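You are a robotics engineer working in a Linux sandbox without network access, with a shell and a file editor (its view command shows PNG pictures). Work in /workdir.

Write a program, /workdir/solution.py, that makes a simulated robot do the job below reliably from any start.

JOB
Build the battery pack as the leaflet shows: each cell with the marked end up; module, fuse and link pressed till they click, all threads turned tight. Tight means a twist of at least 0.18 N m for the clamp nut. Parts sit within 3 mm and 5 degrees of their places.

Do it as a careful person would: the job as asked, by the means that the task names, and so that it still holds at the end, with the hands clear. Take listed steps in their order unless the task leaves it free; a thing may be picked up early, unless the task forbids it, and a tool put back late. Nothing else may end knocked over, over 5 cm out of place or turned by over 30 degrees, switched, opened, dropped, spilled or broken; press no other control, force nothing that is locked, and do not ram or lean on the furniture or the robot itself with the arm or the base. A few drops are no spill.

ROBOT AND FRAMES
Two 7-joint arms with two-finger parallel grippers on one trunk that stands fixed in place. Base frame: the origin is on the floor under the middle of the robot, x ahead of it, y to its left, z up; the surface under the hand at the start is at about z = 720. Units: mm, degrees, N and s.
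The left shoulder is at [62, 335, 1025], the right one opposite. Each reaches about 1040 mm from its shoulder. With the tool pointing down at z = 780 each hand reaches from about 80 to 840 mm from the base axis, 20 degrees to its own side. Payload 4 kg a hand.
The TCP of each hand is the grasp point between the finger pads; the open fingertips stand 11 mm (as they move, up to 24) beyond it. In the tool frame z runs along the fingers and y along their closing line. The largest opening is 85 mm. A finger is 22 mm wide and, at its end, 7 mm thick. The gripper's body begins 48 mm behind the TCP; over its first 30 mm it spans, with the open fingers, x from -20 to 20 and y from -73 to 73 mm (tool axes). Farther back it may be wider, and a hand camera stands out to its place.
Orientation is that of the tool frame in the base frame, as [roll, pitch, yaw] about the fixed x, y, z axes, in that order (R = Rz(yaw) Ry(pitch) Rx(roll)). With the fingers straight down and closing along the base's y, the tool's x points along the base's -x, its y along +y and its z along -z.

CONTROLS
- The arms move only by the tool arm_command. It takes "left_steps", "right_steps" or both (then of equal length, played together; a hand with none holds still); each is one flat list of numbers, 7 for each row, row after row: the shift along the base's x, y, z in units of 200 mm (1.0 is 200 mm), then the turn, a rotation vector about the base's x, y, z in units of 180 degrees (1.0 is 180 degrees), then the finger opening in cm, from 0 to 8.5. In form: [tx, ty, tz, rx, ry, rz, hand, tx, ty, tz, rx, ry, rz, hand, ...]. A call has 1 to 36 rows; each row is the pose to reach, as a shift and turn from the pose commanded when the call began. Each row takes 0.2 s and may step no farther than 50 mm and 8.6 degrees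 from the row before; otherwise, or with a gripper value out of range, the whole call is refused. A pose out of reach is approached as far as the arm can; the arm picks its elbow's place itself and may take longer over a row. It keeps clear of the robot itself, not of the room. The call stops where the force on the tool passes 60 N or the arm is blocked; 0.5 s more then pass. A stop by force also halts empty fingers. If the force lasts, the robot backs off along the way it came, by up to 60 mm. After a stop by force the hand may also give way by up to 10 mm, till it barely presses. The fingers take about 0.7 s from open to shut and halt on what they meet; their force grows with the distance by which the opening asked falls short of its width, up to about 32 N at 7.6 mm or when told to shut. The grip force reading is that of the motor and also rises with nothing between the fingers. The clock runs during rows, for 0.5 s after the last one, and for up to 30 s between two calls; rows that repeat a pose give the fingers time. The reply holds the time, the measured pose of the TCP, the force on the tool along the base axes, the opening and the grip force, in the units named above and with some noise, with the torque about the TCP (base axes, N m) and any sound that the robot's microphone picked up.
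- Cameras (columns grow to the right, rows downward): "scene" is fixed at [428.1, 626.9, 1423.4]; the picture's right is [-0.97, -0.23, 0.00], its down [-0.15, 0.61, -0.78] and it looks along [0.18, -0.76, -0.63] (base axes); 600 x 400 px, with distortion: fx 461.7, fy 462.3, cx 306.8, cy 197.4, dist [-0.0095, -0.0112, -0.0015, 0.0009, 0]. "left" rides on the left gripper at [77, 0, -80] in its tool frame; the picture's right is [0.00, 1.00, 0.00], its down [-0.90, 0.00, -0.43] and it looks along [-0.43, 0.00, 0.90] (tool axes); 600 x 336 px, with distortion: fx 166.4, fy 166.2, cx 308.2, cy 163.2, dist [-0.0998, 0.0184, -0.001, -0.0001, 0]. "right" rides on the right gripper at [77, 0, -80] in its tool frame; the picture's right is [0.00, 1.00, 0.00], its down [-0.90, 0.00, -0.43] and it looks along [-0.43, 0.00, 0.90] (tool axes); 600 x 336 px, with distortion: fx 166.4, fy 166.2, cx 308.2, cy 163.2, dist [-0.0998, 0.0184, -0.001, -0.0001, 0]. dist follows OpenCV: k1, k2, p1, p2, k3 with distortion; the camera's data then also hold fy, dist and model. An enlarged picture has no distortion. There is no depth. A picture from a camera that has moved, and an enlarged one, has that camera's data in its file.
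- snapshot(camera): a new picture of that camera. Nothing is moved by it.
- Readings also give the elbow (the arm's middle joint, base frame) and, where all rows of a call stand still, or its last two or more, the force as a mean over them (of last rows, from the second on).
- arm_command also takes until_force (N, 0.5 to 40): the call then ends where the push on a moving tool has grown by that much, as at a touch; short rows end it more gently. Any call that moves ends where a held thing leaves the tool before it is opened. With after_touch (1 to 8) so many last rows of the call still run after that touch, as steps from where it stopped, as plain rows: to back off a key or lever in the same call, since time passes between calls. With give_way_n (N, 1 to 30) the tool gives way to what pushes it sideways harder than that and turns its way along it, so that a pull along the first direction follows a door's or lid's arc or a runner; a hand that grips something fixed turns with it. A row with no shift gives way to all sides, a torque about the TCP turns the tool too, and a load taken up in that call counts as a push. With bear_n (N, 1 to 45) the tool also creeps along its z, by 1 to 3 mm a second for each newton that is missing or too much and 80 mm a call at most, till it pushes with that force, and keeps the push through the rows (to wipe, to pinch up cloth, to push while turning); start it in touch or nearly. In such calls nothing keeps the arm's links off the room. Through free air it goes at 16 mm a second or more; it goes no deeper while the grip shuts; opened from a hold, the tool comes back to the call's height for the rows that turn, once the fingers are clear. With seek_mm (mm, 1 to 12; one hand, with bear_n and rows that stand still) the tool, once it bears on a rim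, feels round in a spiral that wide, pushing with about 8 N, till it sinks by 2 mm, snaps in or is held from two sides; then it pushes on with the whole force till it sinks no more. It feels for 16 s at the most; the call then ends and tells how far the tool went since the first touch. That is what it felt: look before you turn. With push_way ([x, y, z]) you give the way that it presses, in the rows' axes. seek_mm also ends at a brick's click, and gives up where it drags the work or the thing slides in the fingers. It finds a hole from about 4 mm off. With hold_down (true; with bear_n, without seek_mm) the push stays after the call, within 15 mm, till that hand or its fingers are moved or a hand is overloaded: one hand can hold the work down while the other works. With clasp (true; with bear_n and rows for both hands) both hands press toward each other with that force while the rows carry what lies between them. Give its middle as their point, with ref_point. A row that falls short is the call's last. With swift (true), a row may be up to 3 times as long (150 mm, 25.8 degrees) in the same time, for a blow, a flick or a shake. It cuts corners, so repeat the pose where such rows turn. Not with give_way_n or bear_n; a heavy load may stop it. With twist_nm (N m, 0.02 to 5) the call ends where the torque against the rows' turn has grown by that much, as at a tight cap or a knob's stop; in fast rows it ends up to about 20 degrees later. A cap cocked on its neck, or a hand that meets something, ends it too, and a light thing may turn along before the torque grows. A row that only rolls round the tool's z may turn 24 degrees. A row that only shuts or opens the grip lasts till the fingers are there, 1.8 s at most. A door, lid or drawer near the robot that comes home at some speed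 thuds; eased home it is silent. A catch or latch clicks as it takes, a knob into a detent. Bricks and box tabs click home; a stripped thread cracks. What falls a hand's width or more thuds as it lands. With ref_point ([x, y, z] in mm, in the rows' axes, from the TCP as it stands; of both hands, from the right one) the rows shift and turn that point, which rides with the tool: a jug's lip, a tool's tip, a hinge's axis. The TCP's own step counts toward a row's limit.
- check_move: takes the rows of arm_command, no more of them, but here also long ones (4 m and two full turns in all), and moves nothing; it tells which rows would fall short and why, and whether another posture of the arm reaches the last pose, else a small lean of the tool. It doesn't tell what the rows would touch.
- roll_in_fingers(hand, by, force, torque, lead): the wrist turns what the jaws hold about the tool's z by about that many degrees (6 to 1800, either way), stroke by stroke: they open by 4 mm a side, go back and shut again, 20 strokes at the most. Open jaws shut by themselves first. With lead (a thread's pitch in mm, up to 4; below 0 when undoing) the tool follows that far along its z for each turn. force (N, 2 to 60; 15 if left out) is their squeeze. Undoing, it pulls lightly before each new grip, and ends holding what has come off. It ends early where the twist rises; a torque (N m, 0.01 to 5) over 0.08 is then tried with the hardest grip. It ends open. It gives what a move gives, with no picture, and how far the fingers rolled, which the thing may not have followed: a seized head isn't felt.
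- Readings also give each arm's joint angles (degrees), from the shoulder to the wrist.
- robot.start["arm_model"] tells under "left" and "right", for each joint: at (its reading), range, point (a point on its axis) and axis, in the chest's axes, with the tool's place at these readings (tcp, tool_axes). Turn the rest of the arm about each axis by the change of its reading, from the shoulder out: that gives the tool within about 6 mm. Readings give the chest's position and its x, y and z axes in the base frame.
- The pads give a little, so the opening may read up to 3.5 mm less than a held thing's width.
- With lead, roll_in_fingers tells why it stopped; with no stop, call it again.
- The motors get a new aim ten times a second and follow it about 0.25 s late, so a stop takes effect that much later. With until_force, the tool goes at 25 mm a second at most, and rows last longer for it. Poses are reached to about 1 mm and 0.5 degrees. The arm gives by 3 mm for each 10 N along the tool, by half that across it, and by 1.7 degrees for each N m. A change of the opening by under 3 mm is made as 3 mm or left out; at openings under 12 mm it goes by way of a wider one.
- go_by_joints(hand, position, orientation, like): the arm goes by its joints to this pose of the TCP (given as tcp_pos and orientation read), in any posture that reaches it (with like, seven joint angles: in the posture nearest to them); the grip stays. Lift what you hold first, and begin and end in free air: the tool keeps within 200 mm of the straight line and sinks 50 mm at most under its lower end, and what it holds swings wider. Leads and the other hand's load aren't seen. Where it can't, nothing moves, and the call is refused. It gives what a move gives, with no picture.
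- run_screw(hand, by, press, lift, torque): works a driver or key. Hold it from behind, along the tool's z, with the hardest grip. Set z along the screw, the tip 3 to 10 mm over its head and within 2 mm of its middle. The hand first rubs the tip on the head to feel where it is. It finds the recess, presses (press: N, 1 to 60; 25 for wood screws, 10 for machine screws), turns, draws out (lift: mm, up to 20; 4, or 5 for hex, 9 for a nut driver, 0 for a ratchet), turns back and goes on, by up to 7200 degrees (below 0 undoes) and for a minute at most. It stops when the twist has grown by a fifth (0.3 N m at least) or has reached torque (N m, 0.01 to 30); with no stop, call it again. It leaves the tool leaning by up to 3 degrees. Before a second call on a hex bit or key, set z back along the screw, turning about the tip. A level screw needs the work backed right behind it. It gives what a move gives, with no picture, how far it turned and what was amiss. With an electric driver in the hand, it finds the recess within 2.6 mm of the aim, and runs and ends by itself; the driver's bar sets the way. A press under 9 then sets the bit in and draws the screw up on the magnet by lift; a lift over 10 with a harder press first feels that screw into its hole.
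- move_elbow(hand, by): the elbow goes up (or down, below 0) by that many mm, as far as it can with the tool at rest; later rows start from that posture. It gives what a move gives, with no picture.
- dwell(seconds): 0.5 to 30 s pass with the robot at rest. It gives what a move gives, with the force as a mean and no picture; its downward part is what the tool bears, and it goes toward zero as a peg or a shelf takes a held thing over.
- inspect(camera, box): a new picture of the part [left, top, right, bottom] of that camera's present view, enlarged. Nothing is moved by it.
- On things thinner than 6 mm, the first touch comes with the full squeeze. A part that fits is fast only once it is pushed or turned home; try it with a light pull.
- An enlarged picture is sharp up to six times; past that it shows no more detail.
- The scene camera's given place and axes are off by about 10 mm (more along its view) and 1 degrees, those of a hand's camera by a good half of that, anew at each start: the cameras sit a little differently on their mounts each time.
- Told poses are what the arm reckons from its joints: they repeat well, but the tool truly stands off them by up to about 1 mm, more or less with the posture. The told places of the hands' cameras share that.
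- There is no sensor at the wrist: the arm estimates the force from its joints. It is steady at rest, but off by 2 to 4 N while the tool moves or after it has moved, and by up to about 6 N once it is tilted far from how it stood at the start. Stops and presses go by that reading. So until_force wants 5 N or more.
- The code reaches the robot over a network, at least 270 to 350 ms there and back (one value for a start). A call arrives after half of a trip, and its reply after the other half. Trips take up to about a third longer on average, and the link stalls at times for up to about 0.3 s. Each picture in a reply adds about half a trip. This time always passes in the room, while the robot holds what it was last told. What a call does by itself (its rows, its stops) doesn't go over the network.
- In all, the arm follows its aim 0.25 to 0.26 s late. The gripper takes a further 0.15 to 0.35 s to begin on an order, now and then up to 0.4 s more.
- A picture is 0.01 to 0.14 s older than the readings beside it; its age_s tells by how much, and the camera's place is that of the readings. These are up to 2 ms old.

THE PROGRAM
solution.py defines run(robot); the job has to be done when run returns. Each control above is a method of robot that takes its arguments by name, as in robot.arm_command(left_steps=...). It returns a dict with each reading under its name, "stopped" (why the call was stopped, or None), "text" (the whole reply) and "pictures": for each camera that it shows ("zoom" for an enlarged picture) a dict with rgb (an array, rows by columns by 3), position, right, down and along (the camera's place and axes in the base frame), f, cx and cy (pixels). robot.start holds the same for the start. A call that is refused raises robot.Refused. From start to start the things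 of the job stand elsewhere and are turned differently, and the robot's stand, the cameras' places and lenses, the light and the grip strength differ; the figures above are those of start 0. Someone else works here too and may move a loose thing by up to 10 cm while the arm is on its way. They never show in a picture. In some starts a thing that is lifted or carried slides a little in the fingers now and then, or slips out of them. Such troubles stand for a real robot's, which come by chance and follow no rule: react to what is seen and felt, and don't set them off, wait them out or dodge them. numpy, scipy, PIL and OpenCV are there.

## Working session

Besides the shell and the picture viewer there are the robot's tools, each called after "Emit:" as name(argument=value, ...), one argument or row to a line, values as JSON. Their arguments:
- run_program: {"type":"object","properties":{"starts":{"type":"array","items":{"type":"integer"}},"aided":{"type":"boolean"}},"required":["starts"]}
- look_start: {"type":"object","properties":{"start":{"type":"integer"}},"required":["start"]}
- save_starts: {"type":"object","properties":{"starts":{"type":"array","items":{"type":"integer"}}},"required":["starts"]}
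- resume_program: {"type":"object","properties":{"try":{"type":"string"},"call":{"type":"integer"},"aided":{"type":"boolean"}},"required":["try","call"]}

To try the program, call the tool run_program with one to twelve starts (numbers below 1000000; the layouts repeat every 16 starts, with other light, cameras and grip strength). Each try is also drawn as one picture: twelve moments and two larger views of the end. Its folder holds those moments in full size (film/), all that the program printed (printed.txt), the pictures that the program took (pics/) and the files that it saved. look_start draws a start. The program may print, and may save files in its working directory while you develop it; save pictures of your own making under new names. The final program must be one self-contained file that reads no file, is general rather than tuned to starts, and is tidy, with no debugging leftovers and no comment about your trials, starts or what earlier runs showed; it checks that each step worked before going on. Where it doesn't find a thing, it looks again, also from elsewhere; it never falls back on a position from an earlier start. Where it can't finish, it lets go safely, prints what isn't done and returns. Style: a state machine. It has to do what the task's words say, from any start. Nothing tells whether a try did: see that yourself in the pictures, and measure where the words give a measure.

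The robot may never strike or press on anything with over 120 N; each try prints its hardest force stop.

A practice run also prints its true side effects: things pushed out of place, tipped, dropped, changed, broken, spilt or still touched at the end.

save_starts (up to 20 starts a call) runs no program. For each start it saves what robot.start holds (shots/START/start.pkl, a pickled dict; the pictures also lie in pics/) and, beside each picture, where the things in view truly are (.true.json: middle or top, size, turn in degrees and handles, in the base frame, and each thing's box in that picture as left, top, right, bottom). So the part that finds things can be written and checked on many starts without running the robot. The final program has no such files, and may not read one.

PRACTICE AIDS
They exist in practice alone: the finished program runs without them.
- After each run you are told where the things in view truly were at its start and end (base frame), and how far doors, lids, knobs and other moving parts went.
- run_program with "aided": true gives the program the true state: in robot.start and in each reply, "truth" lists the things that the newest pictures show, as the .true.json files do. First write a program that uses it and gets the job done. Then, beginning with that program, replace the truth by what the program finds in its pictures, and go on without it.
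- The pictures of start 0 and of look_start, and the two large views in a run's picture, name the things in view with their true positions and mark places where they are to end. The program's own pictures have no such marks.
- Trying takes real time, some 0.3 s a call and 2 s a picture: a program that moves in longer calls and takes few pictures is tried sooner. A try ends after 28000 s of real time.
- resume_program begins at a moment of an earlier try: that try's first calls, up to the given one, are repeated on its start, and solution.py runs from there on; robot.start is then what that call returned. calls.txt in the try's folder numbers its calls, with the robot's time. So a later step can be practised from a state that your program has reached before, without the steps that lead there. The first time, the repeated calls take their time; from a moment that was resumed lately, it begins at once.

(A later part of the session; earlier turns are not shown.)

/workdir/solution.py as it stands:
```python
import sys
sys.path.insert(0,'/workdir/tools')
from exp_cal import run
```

```bash
cd /workdir; cat src/f_world.py; cat tools/devrun.py tools/opt.sh
```

```text
# ---------------------------------------------------------------- what is known, and what to move next

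class World:
    def __init__(self, hands):
        self.hands, self.seats, self.loose = hands, leaflet(), []
        self.bench = self.cradle = None
        self.ghosts = []        # parts that were not there on a closer look

    def pose_of(self, seat):
        return self.cradle.pose @ seat.pose

    def nut_of(self, hand):
        return next(seat for seat in self.seats if seat.side == hand.side)

    def built(self):
        return [self.cradle] + [Part(seat.kind, self.pose_of(seat)) for seat in self.seats if seat.filled]

    def obstacles(self, *without):
        parts = [part for part in self.built() + self.loose if part not in without]
        return np.vstack([self.bench.boards, self.bench.wood] + [part.points for part in parts])

    def take_stock(self, views, thorough):
        """Finds the fixed things and as many loose parts of each kind as there are empty seats."""
        self.bench, self.loose = Bench(views, self.cradle), []
        wanted = [seat.kind for seat in self.seats if not seat.filled]
        for kind in dict.fromkeys(wanted):
            found = find_loose(kind, views, self.bench, self.built(), wanted.count(kind), thorough)
            found.sort(key=lambda entry: 0.4 * self.doubts(entry[1]) - entry[0])
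            self.loose += [part for _, part in found[:wanted.count(kind)]]

    def doubts(self, part):
        return sum(ghost.kind is part.kind and norm(ghost.pose[:2, 3] - part.pose[:2, 3]) < 12 for ghost in self.ghosts)

    def lying_on(self, part):
        """The loose parts that would be lifted with this one."""
        def over(other):
            points = apply(inv(part.pose), other.points)
            return sum(np.sum(solid.depth(points - drop * part.pose[2, :3]) > 1.5) for drop in range(4, 30, 4)
                       for solid in part.kind.solids[:2])

        return [other for other in self.loose if other is not part and other.pose[2, 3] > part.pose[2, 3] - 3 and over(other) > 3]

    def rest_for(self, kind, pose):
        """The usual rest of this kind that is nearest to the pose."""
        rests = [rest for rest in kind.rests if rest[0] % 90 == 0]
        return min(rests, key=lambda rest: (abs(rest[0] - angle(pose[:3, 2], UP)) // 20, rest[1]))

    def move_aside(self, part, keep_free):
        """A move that takes a part to a free spot, clear of the given points."""
        planner = Planner(self.hands, part.kind, self.obstacles(part))
        picks = planner.holds(part.pose, PICK_STROKE)
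        spots = Planner(self.hands, part.kind, np.vstack([planner.obstacles, keep_free]))
        return planner.staged(part, picks, spots.free_poses(self.bench, *self.rest_for(part.kind, part.pose)))

    def move_back(self, part, hold):
        """A move that brings a part from this hold to a free spot, or None."""
        planner = Planner(self.hands, part.kind, self.obstacles(part))
        rests = {pitch: height for pitch, height in part.kind.rests[::-1] if pitch % 90 == 0}
        for rests in (rests.items(), part.kind.falls):
            move = planner.staged(part, [hold], [pose for rest in rests for pose in planner.free_poses(self.bench, *rest)])
            if move:
                return move
        return None

    def next_move(self, seat):
        """The move that fills the seat or, if there is none, one that leads to it."""
        goal, kind = self.pose_of(seat), seat.kind
        parts = [part for part in self.loose if part.kind is kind]
        if not parts:
            raise Setback(f"no loose {kind.name} is to be seen")
        free = [part for part in parts if not self.lying_on(part)]
        planners = {part: Planner(self.hands, kind, self.obstacles(part)) for part in free}
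        picks = {part: planners[part].holds(part.pose, PICK_STROKE) for part in free}
        places = Planner(self.hands, kind, self.obstacles(*parts[:len(parts) == 1])).places(goal, seat.side)
        move = cheapest(Planner.direct(part, picks[part], places) for part in free)
        if kind is CELL and not move:
            turned = [part for part in free if part.pose[:3, 2] @ goal[:3, 2] < 0.5]
            same = len(free) - len(turned)
            move = not same and cheapest(planners[part].handed_over(part, picks[part], places) for part in turned)
        if move:
            move.seat, move.within = seat, inv(self.cradle.pose) @ move.place.pose
        if not move or move.cost > 6 and not move.meeting:
            rest = self.rest_for(kind, goal)
            easiest = sorted((part for part in free if picks[part] and (kind is not CELL or part.pose[:3, 2] @ goal[:3, 2] > -0.5)),
                             key=lambda part: picks[part][0].cost)
            move = cheapest([move] + [planners[part].staged(part, picks[part], planners[part].free_poses(self.bench, *rest), places)
                                      for part in easiest[:1] if places])
        return move or self.clearing_move(parts, goal)

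    def cradle_move(self):
        """A move that brings both posts under an upright hand, or clears its way; None if they are."""
        def strain(pose):
            return max(hand.strain(pose @ shifted(self.nut_of(hand).pose, UP * 14) @ NUT.spins @ GRIPS[NUT][0].tool).min()
                       for hand in self.hands)

        def gap(points, pose):
            return box_distance(np.array([[(-43, -120, -PLATE), (47, 120, 200)]]), apply(inv(pose), points))

        now = self.cradle.pose
        if strain(now) < 1.0:
            return None
        options, least = [], min(8, gap(self.bench.wood, now) - 0.5)
        for shift in grid(spaced(-110, 0, 10), spaced(-60, 60, 10), [0]):
            way = [shifted(now, shift * share) for share in (0.3, 0.6, 1)]
            if strain(way[-1]) < strain(now) - 0.3 and min(gap(self.bench.wood, pose) for pose in way) > least:
                blockers = [part for part in self.loose if min(gap(part.points, pose) for pose in way) < 8
                            or gap(part.points, way[-1]) < min(32, gap(part.points, now))]
                options.append((2 * strain(way[-1]) + norm(shift) / 50 + 0.7 * len(blockers), way, blockers))
        for _, way, blockers in sorted(options, key=lambda option: option[0])[:6]:
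            if blockers:
                move = self.move_aside(blockers[0], np.vstack([apply(pose, CRADLE.points) for pose in way]))
            else:
                around = np.vstack([self.obstacles(self.cradle), apply(now, CRADLE.solids[-3].corners)])
                planner = Planner(self.hands, CRADLE, around)
                move = planner.direct(self.cradle, planner.holds(now, PICK_STROKE),
                                      Planner(self.hands, CRADLE, self.bench.wood).holds(way[-1], PICK_STROKE))
            if move:
                return move
        return None

    def fingertip_hold(self, hands, point):
        """How one of these hands can set its shut fingertips on this point of the pack."""
        obstacles = self.obstacles()
        spot = self.cradle.pose @ frame(*point)
        holds = Planner(hands, SPOT, obstacles[obstacles[:, 2] > spot[2, 3] + 2]).holds(spot, 0)
        if not holds:
            raise Setback("no way was found to press on the pack")
        return holds[0]

    def clearing_move(self, parts, goal):
        """A move that takes away what lies on or next to one of these parts."""
        for part in parts:
            tree = cKDTree(part.points[:, :2])
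            gaps = {other: tree.query(other.points[:, :2])[0].min() for other in self.loose if other is not part}
            for other in self.lying_on(part) or sorted((other for other in gaps if gaps[other] < 35), key=gaps.get):
                move = self.move_aside(other, np.vstack([part.points, other.points]))
                if move:
                    return move
        raise Setback(f"no way was found to hold the {parts[0].kind.name}")
"""Dev harness: logs calls, views and fits; checkpoints the Builder at each state; resumes."""
import sys,os,pickle,types,time,re,json,traceback
sys.path.insert(0,'/workdir/tools')
from dev import source
import numpy as np
np.set_printoptions(precision=2,suppress=True,linewidth=200)
def module(text=None):
    m=types.ModuleType('cur'); sys.modules['cur']=m; text=text or source(); exec(compile(text,'cur.py','exec'),m.__dict__); return m
def shared(m):
    d={('kind',k.name):k for k in m.GRIPS}
    d.update({('grip',k.name,i):g for k in m.GRIPS for i,g in enumerate(m.GRIPS[k])}); return d
def dump(m,obj,path,robot=None):
    ids={id(v):k for k,v in shared(m).items()}
    if robot is not None: ids[id(robot)]=('robot',)
    class P(pickle.Pickler):
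        def persistent_id(s,o): return ids.get(id(o))
    with open(path,'wb') as f: P(f,4).dump(obj)
def load(m,path,robot=None):
    d=shared(m); d[('robot',)]=robot
    class U(pickle.Unpickler):
        def persistent_load(s,k): return d.get(tuple(k))
    return U(open(path,'rb')).load()
class Proxy:
    def __init__(s,r,log,n=0): s.r,s.log,s.n=r,log,n; s.start=r.start; s.Refused=r.Refused; s.truth=r.start.get('truth'); s.t=0
    def __getattr__(s,name):
        def call(**k):
            s.n+=1
            try: rep=getattr(s.r,name)(**k)
            except s.r.Refused as e: s.log('  #%d %s REFUSED %s'%(s.n,name,e)); raise
            s.t=rep.get('time_s',s.t)
            if rep.get('truth'): s.truth=rep['truth']
            if name in('inspect','check_move'):
                if 'fall short' in rep['text']: s.log('  #%d check: %s'%(s.n,rep['text'][:200].replace('\n',' ')))
                return rep
            h=k.get('hand') or ('left' if 'left_steps' in k else 'right')
            o={a:b for a,b in k.items() if not a.endswith('steps') and a not in('hand','like','orientation','push_way')}
            extra=[l for l in rep['text'].split('\n') if not re.match(r'(time_s|left_|right_|chest)',l) and l.strip() and 'joints allow' not in l]
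            s.log('  #%d t%.0f %s %s%s p%s w%.1f F%s j%s %s'%(s.n,s.t,h[0],'' if name=='arm_command' else name,o or '',np.array(rep[h+'_tcp_pos']),rep[h+'_width'],np.array(rep[h+'_force']).round().astype(int),np.array(rep[h+'_joint angles'])[[2,4,5,6]].round().astype(int),' | '.join(extra)[:400]))
            if name=='roll_in_fingers' or 'heard' in rep['text'] or 'leaves' in rep['text'] or 'left the' in rep['text']:
                s.n+=1; T=s.r.snapshot(camera='scene').get('truth') or []
                s.log('    tq',rep[h+'_wrist_torque'],[(t['name'].split()[-1],[int(c) for c in t['centre']],t['tilt'] if t['name']!='pack cradle' else t['yaw']) for t in T if (t['name']!='pack cell' and t['centre'][2]>738) or (t['name']=='pack cell' and t['tilt'] not in (0,180,1,179))])
            rep.pop('pictures',None); return rep
        return call
def run(robot):
    text=source(); open('cur.py','w').write(text); m=module(text); F=open('log.txt','w')
    def log(*a): print(*a,file=F,flush=True)
    opt=json.load(open('/workdir/tools/opt.json')); os.makedirs('ck',exist_ok=True); os.makedirs('fits',exist_ok=True)
    px=Proxy(robot,log,opt.get('call',0))
    if opt.get('resume'):
        b,name=load(m,'/workdir/runs/%s/ck/%d.pkl'%(opt['resume'],opt['call']),px)
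        name=opt.get('as',name)
        for old,new in zip(b.world.seats,m.leaflet()):
            if not(old.filled and old.kind is m.NUT): old.pose=new.pose
            old.entry,old.side,old.catch=new.entry,new.side,new.catch; old.__dict__.setdefault('fast',False)
        st=px.start; px.start=pickle.load(open('/workdir/shots/3/start.pkl','rb')); fresh=m.Builder(px); px.start=st
        for h_ in b.hands:
            if 'label_height' in h_.__dict__:
                h_.camera.rise=732-h_.__dict__.pop('label_height'); h_.aim[2,3]+=h_.camera.rise; h_.calibrated=True
        for o_,n_ in [(b,fresh),(b.world,fresh.world)]+list(zip(b.hands,fresh.hands)):
            for k_,v_ in n_.__dict__.items(): o_.__dict__.setdefault(k_,v_)
        w_=b.world.bench; w_.wood=w_.wood[m.cKDTree(b.world.cradle.points[:,:2]).query(w_.wood[:,:2])[0]>4]
    else: b,name=m.Builder(px),'unfold'
    m.LOG,m.PX=log,px
    def wrapfit(fn):
        f=getattr(m,fn)
        def g(kind,views,guess,play,*a,**k):
            r=f(kind,views,guess,play,*a,**k)
            if len(views)<=3 and not(fn=='fit_outline' and sys._getframe(1).f_code.co_name=='fit_part'):
                g.n+=1; tag='%d_%s%d'%(px.n,fn[4],g.n); who=sys._getframe(1).f_code.co_name
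                ax=a[0] if a and fn=='fit_outline' else np.eye(3); st=m.step_between(guess,r[0]); st=np.r_[st[:3]@ax,st[3:]@ax]
                c=m.apply(r[0],(kind.corners.min(0)+kind.corners.max(0))/2); tr=[t for t in px.truth or [] if t['name'].endswith(kind.name.split()[-1])]
                t=min(tr,key=lambda t:np.linalg.norm(t['centre']-c)) if tr else None
                log('  fit',tag,who,kind.name,'step',st,np.array(r[1:]),'err %s tilt %.1f/%s'%(c-t['centre'],m.angle(r[0][:3,2],m.UP),t['tilt']) if t else '')
                for v in views: v.__dict__.pop('colours',None) if False else None
                dump(m,dict(kind=kind,views=[{k_:x for k_,x in v.__dict__.items() if k_!='colours'} for v in views],guess=guess,play=play,a=a,k=k,r=r,truth=t,who=who),'fits/%s.pkl'%tag)
            return r
        g.n=0; setattr(m,fn,g)
    wrapfit('fit_outline'); wrapfit('fit_part')
    sl=m.sight_label
    def sight(view,near):
        r=sl(view,near); log('  label',None if r is None else (len(r[1]),m.step_between(near,r[0])[[0,1,2,5]]))
        if r is None or len(r[1])<7: dump(m,dict(view={k_:x for k_,x in view.__dict__.items() if k_!='colours'},near=near),'fits/%d_label.pkl'%px.n)
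        return r
    m.sight_label=sight
    def desc(h): return '%s%+d/%d:%.1f'%(h.hand.name[0],h.grip.lean,(m.swing_and_twist(h.tool)[1]+180)%360-180,h.cost)
    def hook(state):
        nm=state.__name__; mv=b.move
        log('%s #%d t%.0f'%(nm.upper(),px.n,px.t),*(['%s>%s'%(mv.part.kind.name,mv.seat.name if mv.seat else mv.place.pose[:2,3]),mv.part.pose[:3,3],desc(mv.pick),desc(mv.place)] if nm in('fetch','draw_cradle') else []))
        if nm in('choose','insert','hand_over','recover','tighten','press','press_home','screw_on') and not os.path.exists('ck/%d.pkl'%px.n): dump(m,(b,nm),'ck/%d.pkl'%px.n,px)
        if b.setbacks>opt.get('setbacks',6): return False
        if nm=='choose' and sum(s.filled for s in b.world.seats)>=opt.get('stop',99): return False
        return True
    def pr(*a):
        log('PRINT',*a); print(*a); e=sys.exc_info()[1]
        if isinstance(e,(ValueError,IndexError)): log(traceback.format_exc()); b.setbacks=99
        if e: log('  truth',[(t['name'].split()[-1],[int(c) for c in t['centre']],t['tilt']) for t in px.truth or []])
    m.print=pr
    states=[n for n in vars(m.Builder) if n in m.STATES] if hasattr(m,'STATES') else opt['states']
    for n in states:
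        def mk(f):
            def w(self):
                if sys._getframe(1).f_code.co_name=='run' and not hook(f): return None
                return f(self)
            w.__name__=f.__name__; return w
        setattr(m.Builder,n,mk(getattr(m.Builder,n)))
    if name!='unfold':
        uf=m.Builder.unfold
        def first(self): m.Builder.unfold=uf; return getattr(self,name)
        m.Builder.unfold=first
    try: b.run()
    except Exception: log(traceback.format_exc()); print(traceback.format_exc()[-600:])
    log('END t%.0f'%px.t,[s.name for s in b.world.seats if not s.filled])
#!/bin/bash
# usage: opt.sh [stop N] [resume RUN CALL]; also installs the dev solution.py
python3 - "$@" <<'P'
import sys,json,re
a=sys.argv[1:]; o={}
if 'stop' in a: o['stop']=int(a[a.index('stop')+1])
if 'as' in a: o['as']=a[a.index('as')+1]
if 'resume' in a: o['resume']=a[a.index('resume')+1]; o['call']=int(a[a.index('resume')+2])
s=open('/workdir/src/g_build.py').read(); o['states']=re.findall(r'    def (\w+)\(self\)',s[s.index('# -- states'):])
json.dump(o,open('/workdir/tools/opt.json','w'))
open('/workdir/solution.py','w').write("import sys\nsys.path.insert(0,'/workdir/tools')\nfrom devrun import run\n")
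P
```

```bash
cd /workdir; sed -n 1,250p src/g_build.py
```

```text
# ---------------------------------------------------------------- the state machine

CRUISE = TABLE + 118          # gripper and load cross the bench above this height
MOST_SETBACKS = 24
PITCH = 1.0
PUSH_FITS = (MODULE, FUSE, LINK)

# Yaw, lean, aim in front of the label, and height of the poses from which a camera is calibrated.
LABEL_STATIONS = [(0, 10, 0, 880), (45, 25, 0, 890), (70, -10, 30, 880), (110, -35, 30, 880), (165, -25, 50, 880)]
# Position, yaw and lean of the left hand's poses for looking over the bench; the right hand mirrors them.
FRONT_STATIONS = [((600, 400, 910), 0, 0), ((600, 130, 910), 0, 0), ((650, 40, 890), 0, 10)]
BACK_STATIONS = [((620, 200, 910), 130, -15), ((640, 420, 910), 170, -15)]
OUTER_STATIONS = [((620, 570, 910), 120, -10), ((610, 560, 900), 20, 5)]


class Builder:
    """Each state is a method that returns the next state; a Setback leads to the state recover."""

    def __init__(self, robot):
        self.robot = robot
        self.hands = [Hand(robot, "left"), Hand(robot, "right")]
        self.world = World(self.hands)
        self.move = self.hand = self.held = None      # the move under way, its hand, and the part's pose in that
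        self.subject = None                           # the part to be examined next
        self.examined = set()
        self.setbacks = self.surveys = self.retries = 0

    def run(self):
        state = self.unfold
        while state:
            try:
                state = state()
            except (Setback, self.robot.Refused, ValueError, IndexError) as trouble:
                print(f"Setback in {state.__name__}: {trouble}")
                self.setbacks += 1
                state = self.recover if self.setbacks <= MOST_SETBACKS + 3 else None
        undone = [seat.name for seat in self.world.seats if not seat.done]
        print("Not done: " + ", ".join(undone) if undone else "The battery pack is built.")

    # -- looking

    def look_from(self, hand, stations):
        """Wide views from the stations, which lie a little elsewhere on each round."""
        views, wander = [], 25 * np.sin(self.surveys * np.array([2.0, 2.7, 0.0]))
        for (x, y, z), yaw, lean in stations:
            hand.travel(pointing(wander + (x, y * hand.side, z), yaw * hand.side, lean), CRUISE)
            views.append(hand.look())
        return views

    def spot_cradle(self, hand, views):
        """Searches the views for the cradle, and goes to the likeliest places till it can read the label."""
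        area = grid(spaced(480, 820, 4), spaced(-340, 340, 4))
        turns = [frame(yaw=yaw) for yaw in spaced(-45, 45, 5)]
        found = [entry for view in views for entry in search(CRADLE, [view], area, [(LABEL_HEIGHT, turns)], 2)]
        found += [(0.6, self.world.cradle.pose)] if self.world.cradle else []
        for _, pose in sorted(found, key=lambda entry: -entry[0])[:4]:
            hand.travel(hand.viewpoint(pose[:3, 3], 0, 10, 880), CRUISE)
            sighting = sight_label(hand.look(apply(pose, LABEL_CORNERS * [2, 1.1, 1])), pose)
            if sighting:
                return Part(CRADLE, sighting[0])
        raise Setback("the cradle was not seen")

    def calibrate(self, hand, label_views, tip_views):
        """Finds where the hand's camera truly sits, and how much higher the arm stands than it reckons."""
        camera, pose = hand.camera, self.world.cradle.pose
        for tips in [[]] + [tip_views] * 3:
            found = [(view, sight_label(view, pose)) for view in label_views]
            found = [(view, sighting[1]) for view, sighting in found if sighting]
            if len(found) < 3:
                raise Setback("the cradle's label could not be read")
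            pose = fit_camera(camera, found, pose, tips)
            for view in label_views:
                view.refresh()
        rise = LABEL_HEIGHT - pose[2, 3]
        camera.rise += rise
        hand.aim, self.world.cradle.pose = shifted(hand.aim, UP * rise), shifted(pose, UP * rise)
        hand.calibrated = True

    def sight_cradle(self, hand, tool, load=NO_LOAD):
        """Measures the cradle's pose anew, from near this tool pose where the fingers leave the label in view."""
        near = self.world.cradle.pose.copy()
        near[2, 3] = LABEL_HEIGHT
        boxes = np.vstack([gripper_boxes(max(hand.opening, hand.width))[:11], bounds(load)])
        steps = grid(spaced(-160, 40, 40), spaced(-120, 120, 40), [0], [0], [0], spaced(-80, 80, 40))
        poses = np.array([hand.within_reach(stepped(tool, step)) for step in steps])
        marks = np.array([readable_marks(hand.camera, inv(near) @ pose, boxes) for pose in poses])
        costs = excess(-marks, -7, 1.5) + hand.strain(poses) + norm(steps / ([120] * 5 + [25]), axis=1)
        for _ in range(2):
            vantage = poses[np.argmin(costs + hand.misgivings(poses))]
            hand.travel(vantage, CRUISE, load)
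            view = hand.look(apply(near, LABEL_CORNERS))
            sighting = sight_label(view, near)
            if sighting:
                self.world.cradle.pose = fit_label(view, sighting[1], near)
                return
            costs += 5 * (norm(poses[:, :3, 3] - vantage[:3, 3], axis=1) < 50)
        raise Setback("the cradle is not where it was")

    def confirm(self, part, views, guess, play, reach=2.0):
        """The pose of a loose part as these close views show it."""
        pose, score, share = fit_part(part.kind, views, guess, play, reach)
        if score + share < 0.55:
            self.world.ghosts.append(part)
            raise Setback(f"the {part.kind.name} is not where it was")
        return pose

    def check_hold(self):
        """Sees where the part sits in the fingers; it can slide and turn in the plane of the pads."""
        hand, kind = self.hand, self.move.part.kind
        if not self.holding:
            raise Setback(f"the {kind.name} has slipped out of the fingers")
        view = hand.look(apply(hand.pose @ self.held, kind.corners * ([2, 1.1, 2] if kind.long else 1.5)))
        pose, share = fit_outline(kind, [view], view.tool @ self.held, [0.5, 0.1, 0.5, 0.05, 0.15, 0.05], view.tool[:3, :3])
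        self.held = inv(view.tool) @ pose

    # -- handling

    def other(self, hand):
        return self.hands[hand is self.hands[0]]

    def park(self, hand):
        goal = pointing((400, 520 * hand.side, 1020), 30 * hand.side)
        if norm(hand.aim[:3, 3] - goal[:3, 3]) > 10:
            hand.travel(goal, CRUISE)

    def call_up(self, hand, opening):
        """Parks the other hand and sets this one's opening for its next move."""
        self.park(self.other(hand))
        hand.opening = opening

    @property
    def holding(self):
        return self.held is not None and self.hand.width > 6

    @property
    def load(self):
        """The held part's corners in the tool frame."""
        return apply(self.held, self.move.part.kind.corners)

    def above(self, tool):
        """The pose over this one at which gripper and load clear all that is on the bench."""
        points = np.vstack([box_corners(gripper_boxes(self.hand.width)), self.load])
        return shifted(tool, UP * max(CRUISE - 6 - apply(tool, points)[:, 2].min(), 0))

    def reach_for(self, hand, tool, what, slack=1.5):
        """Lowers the open fingers round something, ready to stop at a touch."""
        if hand.feel(tool) and hand.pose[2, 3] > tool[2, 3] + slack:
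            hand.shunned.append(tool)
            raise Setback(f"the fingers met something beside the {what}")

    def grasp(self, hand, grip, pose):
        """Shuts the fingers on the part that stands at this pose; they open again if it is not there."""
        off = step_between(np.eye(4), inv(pose @ grip.tool) @ hand.pose) * [1, 0, 1, 0, 1, 0]
        opening = hand.opening
        hand.set_opening(0)
        width = hand.width
        if not -4.5 < width - grip.width < 3:
            hand.set_opening(opening)
            hand.shunned.append(hand.aim)
            raise Setback(f"the fingers shut to {width:.0f} mm, not to {grip.width:.0f} mm")
        self.hand, self.held = hand, inv(grip.tool @ stepped(np.eye(4), off))

    def let_go(self, stroke):
        hand, self.held = self.hand, None
        hand.set_opening(self.move.place.grip.width + stroke)
        hand.lift(HOVER)

    def set_fingertips(self, hold, margin=0.0):
        """Sets a hand's shut fingertips on a spot, which may be higher than supposed by the margin."""
        hand = hold.hand
        hand.opening = 0
        hand.travel(shifted(hold.tool, UP * HOVER), CRUISE)
        hand.move(shifted(hold.tool, UP * (margin + 15)), 15)
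        hand.feel(shifted(hold.tool, -UP * 4), shift=2.5)
        if not -4 < hand.pose[2, 3] - hold.tool[2, 3] < margin + 4:
            hand.shunned.append(hold.tool)
            raise Setback("the fingertips did not come down where they should")

    def roll(self, hand, seat, degrees, torque):
        """Turns a nut down till the torque is reached. Returns how far the fingers rolled, and whether it was."""
        rolled = 0.0
        while degrees - rolled > 90:
            hand.use("roll_in_fingers", by=degrees - rolled, force=20, torque=torque, lead=PITCH)
            stroke = abs(hand.reply["fingers rolled"])
            rolled += stroke
            seat.pose = shifted(seat.pose, -UP * PITCH * stroke / 360)
            if hand.reply["stopped"] or stroke < 5:
                return rolled, "torque asked for" in hand.reply["text"]
        return rolled, False

    # -- states

    def unfold(self):
        for hand in self.hands:
            hand.go_home()
        return self.survey

    def survey(self):
        """Looks over the bench with both hands, and calibrates their cameras on the first round."""
        world, views, thorough = self.world, [], self.surveys > 0
        for hand in self.hands:
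            self.call_up(hand, 85)
            views += self.look_from(hand, FRONT_STATIONS)
            if not hand.calibrated:
                balance_colours(hand.camera, views[-3:])
            if hand is self.hands[0]:
                world.cradle = self.spot_cradle(hand, views[-2:])
            labels, tips = [], []
            for yaw, lean, ahead, height in LABEL_STATIONS[::2 if hand.calibrated else 1]:
                target = apply(world.cradle.pose, (-ahead, 0, 0))
                hand.travel(hand.viewpoint(target, yaw * hand.side, lean, height), CRUISE)
                views.append(hand.look())
                if not hand.calibrated:
                    labels.append(hand.look(apply(world.cradle.pose, LABEL_CORNERS * [2, 1.1, 1])))
                    tips.append(hand.look(apply(hand.pose, ROUND_FINGERTIPS)))
            if labels:
                self.calibrate(hand, labels, tips)
            views += self.look_from(hand, BACK_STATIONS + OUTER_STATIONS * thorough)
        for view in views:
            view.refresh()
        world.take_stock(views, thorough)
        self.examined.clear()
        self.surveys += 1
        return self.choose

    def choose(self):
        world = self.world
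        seat = next((seat for seat in world.seats if not seat.done), None)
        if not seat:
            return self.finish
        if seat.kind is NUT:
            seat = next((nut for nut in world.seats if nut.kind is NUT and not nut.filled), seat)
        if seat.filled:
            return self.tighten if seat.kind is NUT else self.press_home
        unseen = [part for part in world.loose if part not in self.examined and part.kind is not CELL]
        self.subject = next((part for part in unseen if part.kind is seat.kind), None)
        if not self.subject:
            self.move, self.retries = seat.kind is NUT and world.cradle_move() or world.next_move(seat), 0
            self.subject = next((part for part in unseen if part is self.move.part), None)
        if self.subject:
            return self.examine
        return self.draw_cradle if self.move.part is world.cradle else self.fetch

    def examine(self):
        """Looks closely at a part from two sides."""
        part = self.subject
        hand = self.hands[bool(part.pose[1, 3] < 0)]
        self.call_up(hand, 85)
```

```bash
cd /workdir; sed -n 251,470p src/g_build.py
```

```text
        around = part.pose[:3, 3] + grid(*[[-1, 1]] * 3) * ((130, 130, 10) if part.kind.long else (42, 42, 10))
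        views = []
        for yaw, lean in ((0, 15), (150, -25)):
            hand.travel(hand.viewpoint(part.pose[:3, 3], yaw * hand.side, lean, CRUISE + 30), CRUISE)
            views.append(hand.look(around))
            self.world.bench.carve(views[-1])
        part.pose = settled(part.kind, self.confirm(part, views, part.pose, resting_play(part.kind, part.pose), 4))
        self.examined.add(part)
        return self.choose

    def fetch(self):
        """Hovers over the part, measures its place once more, and picks it up."""
        pick, part = self.move.pick, self.move.part
        hand = pick.hand
        self.call_up(hand, pick.grip.width + PICK_STROKE)
        hand.travel(shifted(pick.tool, UP * HOVER), CRUISE)
        view = hand.look(np.vstack([part.points + shift for shift in grid([-14, 14], [-14, 14], [0])]))
        part.pose = self.confirm(part, [view], pick.pose, level_play(part.kind, pick.pose, 4, 6))
        step = step_between(pick.pose, part.pose)
        if norm(step[:3]) > 5 or norm(step[3:]) > 10:
            return self.choose
        tool = part.pose @ pick.grip.tool
        hand.move(shifted(tool, UP * 45))
        self.reach_for(hand, tool, part.kind.name)
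        self.grasp(hand, pick.grip, part.pose)
        hand.move(shifted(hand.aim, UP * HOVER), 10)
        return self.hand_over if self.move.meeting else self.insert if self.move.seat else self.set_down

    def hand_over(self):
        giving, taking = self.move.meeting
        giver, taker = giving.hand, taking.hand
        giver.travel(giving.pose @ inv(self.held), CRUISE, self.load)
        self.check_hold()
        cell = giver.pose @ self.held @ inv(giving.pose) @ taking.pose
        away = cell[:3, 2] * np.sign(taking.grip.tool[2, 3])
        taker.opening = taking.grip.width + 20
        taker.travel(shifted(cell @ taking.grip.tool, away * 110), CRUISE)
        try:
            taker.move(shifted(cell @ taking.grip.tool, away * 45))
            view = taker.look(apply(cell, CELL.corners * [3, 3, 1.3]))
            cell, share = fit_outline(CELL, [view], cell, [1, 1, 1, 0.3, 0.3, 0.05], cell[:3, :3])
            if share < 0.15:
                raise Setback("the cell is not in the giving hand")
            taker.move(shifted(cell @ taking.grip.tool, away * 35))
            if taker.feel(cell @ taking.grip.tool):
                raise Setback("the taking hand met something")
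            self.grasp(taker, taking.grip, cell)
            giver.set_opening(giving.grip.width + 20)
        finally:
            idle = self.other(self.hand)
            idle.move(shifted(idle.aim, away * (110 if idle is taker else -110)), 20)
            self.park(idle)
        return self.insert

    def set_down(self):
        hand, move = self.hand, self.move
        hand.travel(self.above(move.place.tool), CRUISE, self.load)
        self.check_hold()
        tool = move.place.pose @ inv(self.held)
        hand.move(shifted(tool, UP * 40), 20)
        hand.feel(shifted(tool, -UP * 1.5), force=6)
        if hand.pose[2, 3] > tool[2, 3] + 5:
            hand.shunned.append(move.place.tool)
            raise Setback(f"the {move.part.kind.name} came down on something")
        move.part.pose = move.place.pose
        self.let_go(PICK_STROKE)
        return self.recover if move.retreat else self.choose

    def draw_cradle(self):
        """Takes the cradle by its fuse socket and draws it over the mat."""
        move, cradle = self.move, self.world.cradle
        hand, grip = move.pick.hand, move.pick.grip
        self.call_up(hand, grip.width + PICK_STROKE)
        self.sight_cradle(hand, shifted(move.pick.tool, UP * 130))
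        tool = cradle.pose @ grip.tool
        hand.travel(shifted(tool, UP * 90), CRUISE)
        hand.move(shifted(tool, UP * 45), 20)
        self.reach_for(hand, tool, "socket", 2)
        self.grasp(hand, grip, cradle.pose)
        stuck = hand.feel(shifted(hand.aim, (move.place.pose - cradle.pose)[:3, 3] * [1, 1, 0]), force=20)
        cradle.pose = hand.pose @ self.held
        self.let_go(PICK_STROKE)
        self.sight_cradle(hand, shifted(hand.aim, UP * 70))
        if stuck:
            raise Setback("the cradle ran into something")
        return self.choose

    def insert(self):
        """Measures cradle and held part from just beside the seat, and lowers the part into it."""
        hand, cradle, seat = self.hand, self.world.cradle, self.move.seat
        self.sight_cradle(hand, self.above(cradle.pose @ self.move.within @ inv(self.held)), self.load)
        self.check_hold()
        tool = cradle.pose @ self.move.within @ inv(self.held)

        def height():
            return hand.pose[2, 3] - tool[2, 3]

        hand.travel(hand.within_reach(self.above(tool), LONGEST_REACH), CRUISE - 8, self.load)
        hand.move(shifted(tool, UP * max(seat.entry + 12, min(height(), 55))), 20)
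        hand.clicks = 0
        if not hand.feel(shifted(tool, UP * (seat.entry + 2.5))):
            hand.feel(shifted(tool, -UP * 2), force=9, shift=1.5)
        if height() > seat.entry + 4 or not self.holding:
            raise Setback(f"the {seat.name} met something over its seat")
        hand.bear(9, 2 if height() > 2 else 0.6)
        if height() > max(seat.entry - 3, seat.entry / 2, seat.catch + 1):
            hand.bear(9, 0.4, seek_mm=4)
            cradle.pose = shifted(cradle.pose, 0.8 * (hand.pose - tool)[:3, 3] * [1, 1, 0])
        if seat.catch + 2.5 < height() < seat.entry - 3:
            hand.feel(shifted(hand.aim, -UP * (height() + 1)), force=9, shift=1.5)
        if not -3.5 < height() < seat.catch + min(2.5, seat.entry - seat.catch - 1.2):
            hand.shunned.append(tool)
            raise Setback(f"the {seat.name} stopped {height():.1f} mm over its seat")
        return self.screw_on if seat.kind is NUT else self.press if seat.kind in PUSH_FITS else self.release

    def screw_on(self):
        """Runs a nut down to just above the strip; run further, it would lever up the other end."""
        self.held = None
        self.roll(self.hand, self.move.seat, 4.3 * 360, torque=0.06)
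        return self.release

    def tighten(self):
        """One hand holds the cradle down while the other turns its nut tight."""
        world = self.world
        hand = next(hand for hand in self.hands if not world.nut_of(hand).fast)
        holder, seat = self.other(hand), world.nut_of(hand)
        self.call_up(hand, GRIPS[NUT][0].width + PICK_STROKE)
        turning = Planner(self.hands, NUT, world.bench.wood).places(world.pose_of(seat), hand.side)
        if not turning:
            raise Setback(f"the {seat.name} is out of reach")
        within = inv(world.cradle.pose) @ turning[0].tool
        self.sight_cradle(hand, hand.within_reach(shifted(turning[0].tool, UP * 50)))
        tool = world.cradle.pose @ within
        hand.travel(hand.within_reach(shifted(tool, UP * 30), LONGEST_REACH), CRUISE - 8)
        self.set_fingertips(world.fingertip_hold([holder], (-22, 106 * holder.side, 0)))
        holder.bear(20, 1.5, hold_down=True)
        self.reach_for(hand, tool, seat.name, 2)
        rolled, seat.fast = self.roll(hand, seat, 5 * 360, torque=0.3)
        hand.lift(30)
        holder.lift(HOVER)
        if not seat.fast:
            raise Setback(f"the {seat.name} does not get tight")
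        if rolled > 150:
            world.nut_of(holder).fast = False
        return self.choose

    def press(self):
        """Presses the held part into its socket till it clicks."""
        for force in (18, 28):
            if not self.hand.clicks:
                self.hand.bear(force, 2)
        self.move.seat.fast = self.hand.clicks > 0
        return self.release

    def release(self):
        hand, seat, part = self.hand, self.move.seat, self.move.part
        pose = hand.pose @ (inv(self.move.place.grip.tool) if self.held is None else self.held)
        seat.filled = True
        self.world.loose.remove(part)
        self.let_go(RELEASE_STROKE if seat.kind is not NUT else PICK_STROKE)
        view = hand.look(apply(pose, part.kind.corners * ([2, 1.1, 2] if part.kind.long else [2, 2, 1.2])))
        fit_outline(part.kind, [view], pose, level_play(part.kind, pose, 1.5, 1.5))
        return self.choose

    def press_home(self):
        """Presses on the top of a part with shut fingers till it clicks."""
        world = self.world
        seat = next(seat for seat in world.seats if not seat.done)
        top = seat.kind.corners[seat.kind.corners[:, 2] > seat.kind.corners[:, 2].max() - 0.05]
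        top = apply(seat.pose, top.mean(axis=0))
        hold = world.fingertip_hold(self.hands, top)
        hand = hold.hand
        self.call_up(hand, 0)
        self.sight_cradle(hand, shifted(hold.tool, UP * 110))
        hold = world.fingertip_hold([hand], top)
        hand.clicks = 0
        self.set_fingertips(hold, seat.entry)
        for force in (20, 32, 45):
            if not hand.clicks:
                hand.bear(force, 3)
        seat.fast = hand.clicks > 0 or abs(hand.pose[2, 3] - hold.tool[2, 3]) < 1.5
        hand.lift(HOVER)
        if not seat.fast:
            hand.shunned.append(hold.tool)
            raise Setback(f"the {seat.name} does not click home")
        return self.choose

    def recover(self):
        """Lifts the hands clear. A part still held is tried once more or put down; then the robot looks round."""
        if not self.holding:
            self.held = None
        for hand in self.hands:
            hand.aim = hand.pose
            if hand.aim[2, 3] < CRUISE + 30:
                hand.lift(CRUISE + 40 - hand.aim[2, 3])
        if self.holding:
            self.retries += 1
            receiver = self.hand is self.move.place.hand
            if self.retries < 2 and self.move.seat and self.setbacks < MOST_SETBACKS:
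                return self.insert if receiver else self.hand_over
            move = self.world.move_back(self.move.part, self.move.place if receiver else self.move.pick)
            self.move = move or Move(self.move.part, self.move.pick, self.move.pick, 0)
            self.move.retreat = True
            return self.set_down
        for hand in self.hands:
            hand.back_off()
        return self.unfold if self.setbacks < MOST_SETBACKS else self.finish

    def finish(self):
        for hand in self.hands:
            self.park(hand)
        return None


def run(robot):
    Builder(robot).run()
```

```bash
cd /workdir; cat tools/at.sh tools/lg.sh tools/sm.sh; ls runs | tail -30; for s in 320 322; do echo == $s; tools/at.sh 027_start$s "FETCH.*fuse>fuse" 60 | cut -c1-260 | head -70; done
```

```text
#!/bin/bash
# at.sh RUN PATTERN NLINES [occurrence] : compact log from the line that matches
/workdir/tools/lg.sh $1 | grep -v "w85.0\|^CHOOSE\| tq " | awk -v p="$2" -v n=$3 -v k=${4:-1} '$0~p{c++} c>=k&&n-->0' | cut -c1-${W:-190}
#!/bin/bash
# lg.sh RUNGLOB FROMCALL [TOCALL]: compact log
f=$(ls -d /workdir/runs/$1*/log.txt | head -1)
python3 - $f ${2:-0} ${3:-99999} <<'P'
import sys,re
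n=0
for l in open(sys.argv[1]):
    k=re.search(r'#(\d+)',l)
    if k: n=int(k.group(1))
    if int(sys.argv[2])<=n<=int(sys.argv[3]):
        l=re.sub(r'(left|right) joints allow a turn about the tool.s z of: \[.*?\]( \|)?','',l.rstrip()); l=re.sub(r' +',' ',l).replace('[ ','[').replace(' ]',']').replace("'",'').replace('the force on the tool changed by as much as was asked','TOUCH').replace('until_force: ','uf'); l=re.sub(r'; the commanded pose[^|]*','',l); l=re.sub(r'stopped in row (\d+) \(\w+ hand\)',r'STOP\1',l)
        print(l[:330])
P
#!/bin/bash
# sm.sh RUNNO : one-line summaries
for d in /workdir/runs/$1_start*; do n=${d##*start}; echo "== $n (L$((n%16))) seeks $(grep -c seek_mm $d/log.txt) $(tail -1 $d/log.txt | cut -c1-100)"; grep -B0 "^PRINT Setback\|^RECOVER" $d/log.txt | tr '\n' ' ' | sed 's/PRINT Setback in /\n   /g' | cut -c1-200; echo; done | grep -v '^ *$'
017_start3
017_start6
018_start2
018_start3
019_start3
020_start3
021_start3
022_start3
023_start3
024_start3
025_start3
026_start3
027_start320
027_start321
027_start322
027_start324
027_start325
027_start327
027_start328
027_start330
027_start331
027_start333
028_start336
028_start339
028_start341
028_start342
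028_start345
028_start348
028_start350
028_start351
== 320
FETCH #649 t1730 fuse>fuse [575.46 -243.44 724.5] r-55/-90:0.1 r-55/-14:1.5
 #651 t1738 r p[576. -255.7 803.6] w37.7 F[-3 4 -3] j[-29 -31 59 129]
 fit 652_p24 confirm fuse step [1.21 -1.67 -0. 0. 0. 0.44] [0.97 0.77] err [0.63 -1.56 0.5] tilt 90.0/90
 #653 t1740 r p[577.7 -257.5 788.4] w37.7 F[-2 5 -2] j[-28 -30 59 130]
 #654 t1743 r {uf8} p[576.8 -257.3 743.] w37.7 F[-2 4 -3] j[-27 -30 56 133]
 #655 t1744 r p[576.8 -257.3 743.4] w28.9 F[-2 4 -3] j[-27 -30 56 133]
 #656 t1746 r p[577. -257.8 803.6] w28.9 F[-1 6 -4] j[-28 -30 60 129]
INSERT #656 t1746
 #658 t1754 r p[575.7 -71.6 863.7] w28.9 F[0 4 -2] j[34 20 21 107]
 label (15, array([2.64, -1.58, 0.27, 0.94]))
 fit 660_o36 check_hold fuse step [-0.16 0. 0.36 -0. 0.01 -0.] [0.98] err [0.11 -0.87 1.16] tilt 0.1/0
 #662 t1758 r p[577.9 -73.1 863.8] w28.9 F[0 4 -2] j[33 21 20 108]
 #663 t1760 r p[578.5 -73.8 819.9] w28.9 F[-1 3 -2] j[34 21 14 105]
 #664 t1762 r {uf8} p[577.9 -73.5 778.6] w28.9 F[-1 3 -2] j[34 20 9 102]
 #665 t1764 r {uf9} p[578.2 -73.2 778.6] w28.9 F[-2 3 -2] j[34 21 9 102] STOP5: TOUCH
 #666 t1767 r {bear_n: 9} p[577.9 -72.8 778.6] w28.9 F[-5 2 9] j[35 21 9 101]
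 #667 t1784 r {bear_n: 9, seek_mm: 4} p[575.9 -73.7 771.1] w28.9 F[-1 1 -1] j[36 22 6 98] the right tool went since the first touch: [-2.2, -0.7, -7.4] | STOP2: it sank and bears again, or i
PRESS #667 t1784
 #668 t1787 r {bear_n: 18} p[576.1 -73.5 766.4] w28.9 F[-6 -1 18] j[37 22 5 97] heard: snap
RELEASE #669 t1787
 #670 t1790 r p[576. -73.5 766.3] w34.8 F[-1 2 -2] j[37 22 5 97]
 #671 t1792 r p[575.9 -73.5 817.2] w34.8 F[0 2 -4] j[34 24 12 100]
 fit 672_o37 release fuse step [0.35 -0.01 0.01 -0. -0. 0.22] [0.87] err [0.75 -1.06 0.52] tilt 1.7/1
EXAMINE #672 t1792
 #674 t1797 r p[553.5 -454.4 866.9] w84.7 F[1 3 -1] j[-36 30 34 170]
 #677 t1804 r p[516.8 -485.5 867.] w84.7 F[-1 3 -3] j[-19 -25 29 82]
 fit 678_p25 confirm link step [0.43 -0.18 -0.01 0. -0. -0.57] [0.92 0.89] err [-0.13 -0.55 -0.15] tilt 90.0/90
FETCH #678 t1804 link>[547. 39.44] [581.74 -451.72 726.] r+0/140:0.0 r+0/-120:0.1
 #680 t1812 r p[583.1 -452.5 805.] w30.7 F[-1 2 0] j[21 -19 51 -11]
 fit 681_p26 confirm link step [-0.09 -0.4 -0.01 0. 0. -0.17] [0.97 0.89] err [-0.21 -0.94 -0.01] tilt 90.0/90
 #682 t1814 r p[582.8 -453.5 789.5] w30.7 F[0 2 0] j[20 -20 49 -10]
 #683 t1817 r {uf8} p[582. -453. 744.1] w30.7 F[-2 1 0] j[18 -21 44 -9]
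 #684 t1818 r p[582.9 -453. 744.9] w0.0 F[-1 1 -1] j[18 -21 44 -9]
 #685 t1820 r p[582.9 -452.9 744.8] w30.7 F[-1 1 -1] j[18 -21 44 -9]
PRINT Setback in fetch: the fingers shut to 0 mm, not to 22 mm
 truth [(cradle, [624, -72, 765], 0), (cell, [652, -42, 764], 0), (cell, [635, -112, 764], 180), (cell, [640, -89, 764], 0), (cell, [646, -66, 764], 180), (cell, [664, 4, 764], 0), (cell, [6
RECOVER #685 t1820
 #686 t1824 r p[582.9 -452.9 877.9] w30.7 F[0 2 -1] j[24 -17 61 -12]
 #687 t1826 l p[399.4 520.3 1021.6] w85.1 F[0 2 1] j[-32 8 71 170]
 #688 t1826 l p[399.5 520.3 1021.6] w85.1 F[0 2 1] j[-32 8 71 170]
 #689 t1828 r p[582.5 -452.9 899.2] w30.7 F[0 2 -2] j[24 -17 64 -13]
 #690 t1829 r p[519. -453.5 999.3] w30.7 F[-1 1 -1] j[26 -12 73 -14]
UNFOLD #690 t1829
 #691 t1832 l go_by_joints{position: [480, 330, 1040]} p[480.3 329.3 1040.5] w85.1 F[-1 2 1] j[-29 9 76 131]
 #692 t1841 r go_by_joints{position: [480, -330, 1040]} p[480.5 -330. 1040.2] w30.7 F[-1 3 -1] j[-27 8 76 132]
SURVEY #692 t1841
 #694 t1844 r p[399.4 -519.9 1019.2] w30.7 F[0 1 -1] j[-21 5 70 174]
 #696 t1847 l p[581.2 381. 910.8] w85.1 F[-2 0 0] j[-33 23 65 168]
 #699 t1851 l p[580.6 111.4 910.5] w85.1 F[-1 1 1] j[-31 23 70 141]
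 #702 t1854 l p[630.7 21.4 890.9] w85.1 F[0 3 1] j[-27 30 64 133]
 #705 t1858 l p[609.5 -68.8 881.2] w85.1 F[0 0 1] j[-26 30 69 127]
 label (16, array([2.54, 0.21, -0.14, 0.29]))
 #708 t1861 l p[612.7 -68.8 881.4] w85.1 F[-1 1 1] j[-26 30 69 128]
 #711 t1865 l p[606. -27.1 880.6] w85.1 F[-1 2 -1] j[-20 8 72 75]
 #714 t1871 l p[499.5 -43.6 881.5] w85.1 F[-2 1 3] j[21 2 26 -32]
 #717 t1875 l p[601. 181.8 910.5] w85.1 F[-2 1 2] j[-10 -5 46 41]
 #720 t1878 l p[621. 401.1 910.3] w85.1 F[-1 1 0] j[2 -9 44 26]
 #723 t1882 l p[600.5 551.1 911.1] w85.1 F[-2 0 1] j[-12 -2 67 85]
 #726 t1888 l p[590.8 541.2 901.6] w85.1 F[-2 -1 2] j[-31 24 61 164]
 #729 t1892 l p[400.1 521. 1021.1] w85.1 F[0 1 0] j[-36 10 71 169]
== 322
FETCH #526 t1464 fuse>fuse [603.92 -228.78 724.5] r-55/-90:0.0 r-55/-4:1.6
 #528 t1469 r p[603.6 -241.3 803.4] w37.4 F[-1 -1 1] j[-53 -3 55 106]
 fit 529_p22 confirm fuse step [1.09 0.18 -0. 0. 0. 0.15] [0.96 0.99] err [-0.01 0.95 0.5] tilt 90.0/90
 #530 t1471 r p[604.9 -241.6 788.2] w37.4 F[-1 -1 0] j[-52 -2 54 107]
 #531 t1474 r {uf8} p[605.1 -241.4 743.3] w37.4 F[-1 0 0] j[-51 -1 52 110]
 #532 t1475 r p[605. -241.4 743.5] w28.7 F[-1 -1 0] j[-51 -1 52 110]
 #533 t1477 r p[604.4 -241.5 803.5] w28.7 F[-2 0 -2] j[-53 -3 55 106]
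INSERT #533 t1477
 #535 t1486 r p[624.8 -15.6 864.7] w28.7 F[-1 0 0] j[-4 56 32 91]
 label (14, array([-2.08, -0.62, -0.18, -1.83]))
 fit 537_o33 check_hold fuse step [-0.46 0.01 -0.2 -0. 0. 0.] [0.79] err [-0.2 1.03 -0.25] tilt 0.4/0
 #539 t1489 r p[622.1 -14.9 864.5] w28.7 F[0 0 -2] j[-3 55 33 89]
 #540 t1491 r p[621.8 -15.1 819.2] w28.7 F[0 0 0] j[2 58 28 83]
 #541 t1494 r {uf8} p[622.2 -14.8 778.8] w28.7 F[1 -1 0] j[6 62 23 76]
 #542 t1496 r {uf9} p[623.1 -14.9 774.] w28.7 F[1 0 1] j[8 63 22 75] STOP8: TOUCH
 #543 t1499 r {bear_n: 9} p[623.2 -14.8 773.9] w28.7 F[-3 -3 9] j[7 63 22 75]
 #544 t1507 r {bear_n: 9, seek_mm: 4} p[622.8 -14.8 771.4] w28.7 F[0 1 -1] j[8 64 22 74] the right tool went since the first touch: [-0.1, 0.1, -2.3] | STOP2: it sank and bears again, or is 
PRESS #544 t1507
 #545 t1510 r {bear_n: 18} p[622.8 -14.8 770.2] w28.7 F[-8 -4 18] j[9 65 21 72]
 #546 t1513 r {bear_n: 28} p[624.4 -15.1 768.9] w28.7 F[-12 -6 28] j[11 66 20 70]
RELEASE #546 t1513
 #547 t1515 r p[624.2 -15. 769.] w34.6 F[-1 0 -1] j[11 66 20 70]
 #548 t1518 r p[623.3 -15.1 809.] w34.6 F[0 0 -2] j[3 60 27 80]
 fit 549_o34 release fuse step [-3.79 0.54 -0.03 -0. -0. 0.06] [1.] err [-0.27 1.09 -0.77] tilt 1.9/0
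PRESS_HOME #549 t1518
 #551 t1525 r p[605.5 -16.2 899.] w0.0 F[-1 0 -2] j[16 -6 49 -18]
 label (8, array([-1.18, -1.01, -0.27, 0.4]))
 #554 t1529 r p[644.1 -17. 849.] w0.0 F[0 0 -1] j[14 -7 46 -16]
 #555 t1530 r p[644.4 -17.3 814.7] w0.0 F[-1 0 1] j[14 -8 42 -16]
 #556 t1534 r {uf8} p[644.9 -17.2 793.9] w0.0 F[0 0 0] j[13 -8 39 -16] STOP12: TOUCH
 #557 t1538 r {bear_n: 20} p[646.6 -17.3 793.6] w0.0 F[-6 -4 20] j[13 -8 39 -16]
 #558 t1541 r {bear_n: 32} p[647. -17.1 793.4] w0.0 F[-10 -7 31] j[13 -8 39 -16]
 #559 t1545 r {bear_n: 45} p[647.5 -16.9 793.] w0.0 F[-15 -10 46] j[13 -8 39 -16]
 #560 t1548 r p[643.7 -17. 817.8] w0.0 F[-1 0 -3] j[14 -7 42 -16]
PRINT Setback in press_home: the fuse does not click home
 truth [(cradle, [669, -9, 765], 0), (cell, [693, 24, 764], 0), (cell, [686, -47, 764], 180), (cell, [683, -71, 764], 0), (cell, [695, 48, 764], 180), (cell, [688, -23, 764], 0), (cell, [691
RECOVER #560 t1548
 #561 t1550 r p[644.2 -17.3 878.5] w0.0 F[-1 -1 -1] j[14 -6 50 -16]
 #562 t1551 l p[401.4 520.1 1020.4] w33.9 F[2 0 0] j[-43 12 72 166]
 #563 t1552 l p[401.4 520.1 1020.4] w33.9 F[2 0 0] j[-43 12 72 166]
 #564 t1554 r p[644.1 -17.2 900.2] w0.0 F[0 0 -3] j[14 -6 53 -17]
 #565 t1555 r p[520.4 -17.2 999.6] w0.0 F[0 0 -1] j[16 0 57 -25]
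UNFOLD #565 t1555
 #566 t1558 l go_by_joints{position: [480, 330, 1040]} p[480.3 329.6 1040.] w33.9 F[1 -2 1] j[-28 9 76 131]
 #567 t1567 r go_by_joints{position: [480, -330, 1040]} p[480.4 -330.4 1040.] w0.0 F[0 1 -2] j[-27 8 76 132]
SURVEY #567 t1567
 #569 t1570 r p[400. -519.7 1019.6] w0.0 F[-1 0 -1] j[-22 6 71 174]
 #571 t1574 l p[623.1 411. 910.8] w84.7 F[1 0 0] j[-32 23 70 172]
 #574 t1578 l p[622.6 140.7 911.2] w84.7 F[2 0 1] j[-31 24 74 147]
 #577 t1582 l p[672.5 50.4 890.9] w84.7 F[2 0 0] j[-28 29 67 139]
 #580 t1585 l p[649.5 -7.6 880.8] w84.7 F[0 0 1] j[-27 30 67 133]
 label (16, array([0.7 , -0.17, 0.09, -0.51]))
 #583 t1588 l p[649.8 -7.8 881.] w84.7 F[0 1 1] j[-27 30 67 133]
 #586 t1593 l p[650. 25.8 881.1] w84.7 F[2 -1 2] j[-21 8 76 82]
 #589 t1598 l p[548.9 15.4 880.8] w84.7 F[1 0 1] j[17 -1 24 -21]
 #592 t1602 l p[642.2 211.1 910.3] w84.7 F[2 -1 0] j[-13 -3 50 43]
 #595 t1606 l p[662.8 430.5 911.1] w84.7 F[1 0 -1] j[0 -7 48 26]
 #598 t1610 l p[642.2 581.2 911.3] w84.7 F[2 0 -1] j[-14 1 75 85]
 #601 t1615 l p[632.3 570.7 901.1] w84.7 F[1 0 -1] j[-32 26 67 167]
 #604 t1619 l p[400.1 519.9 1021.1] w84.7 F[2 0 -1] j[-38 10 71 169]
```

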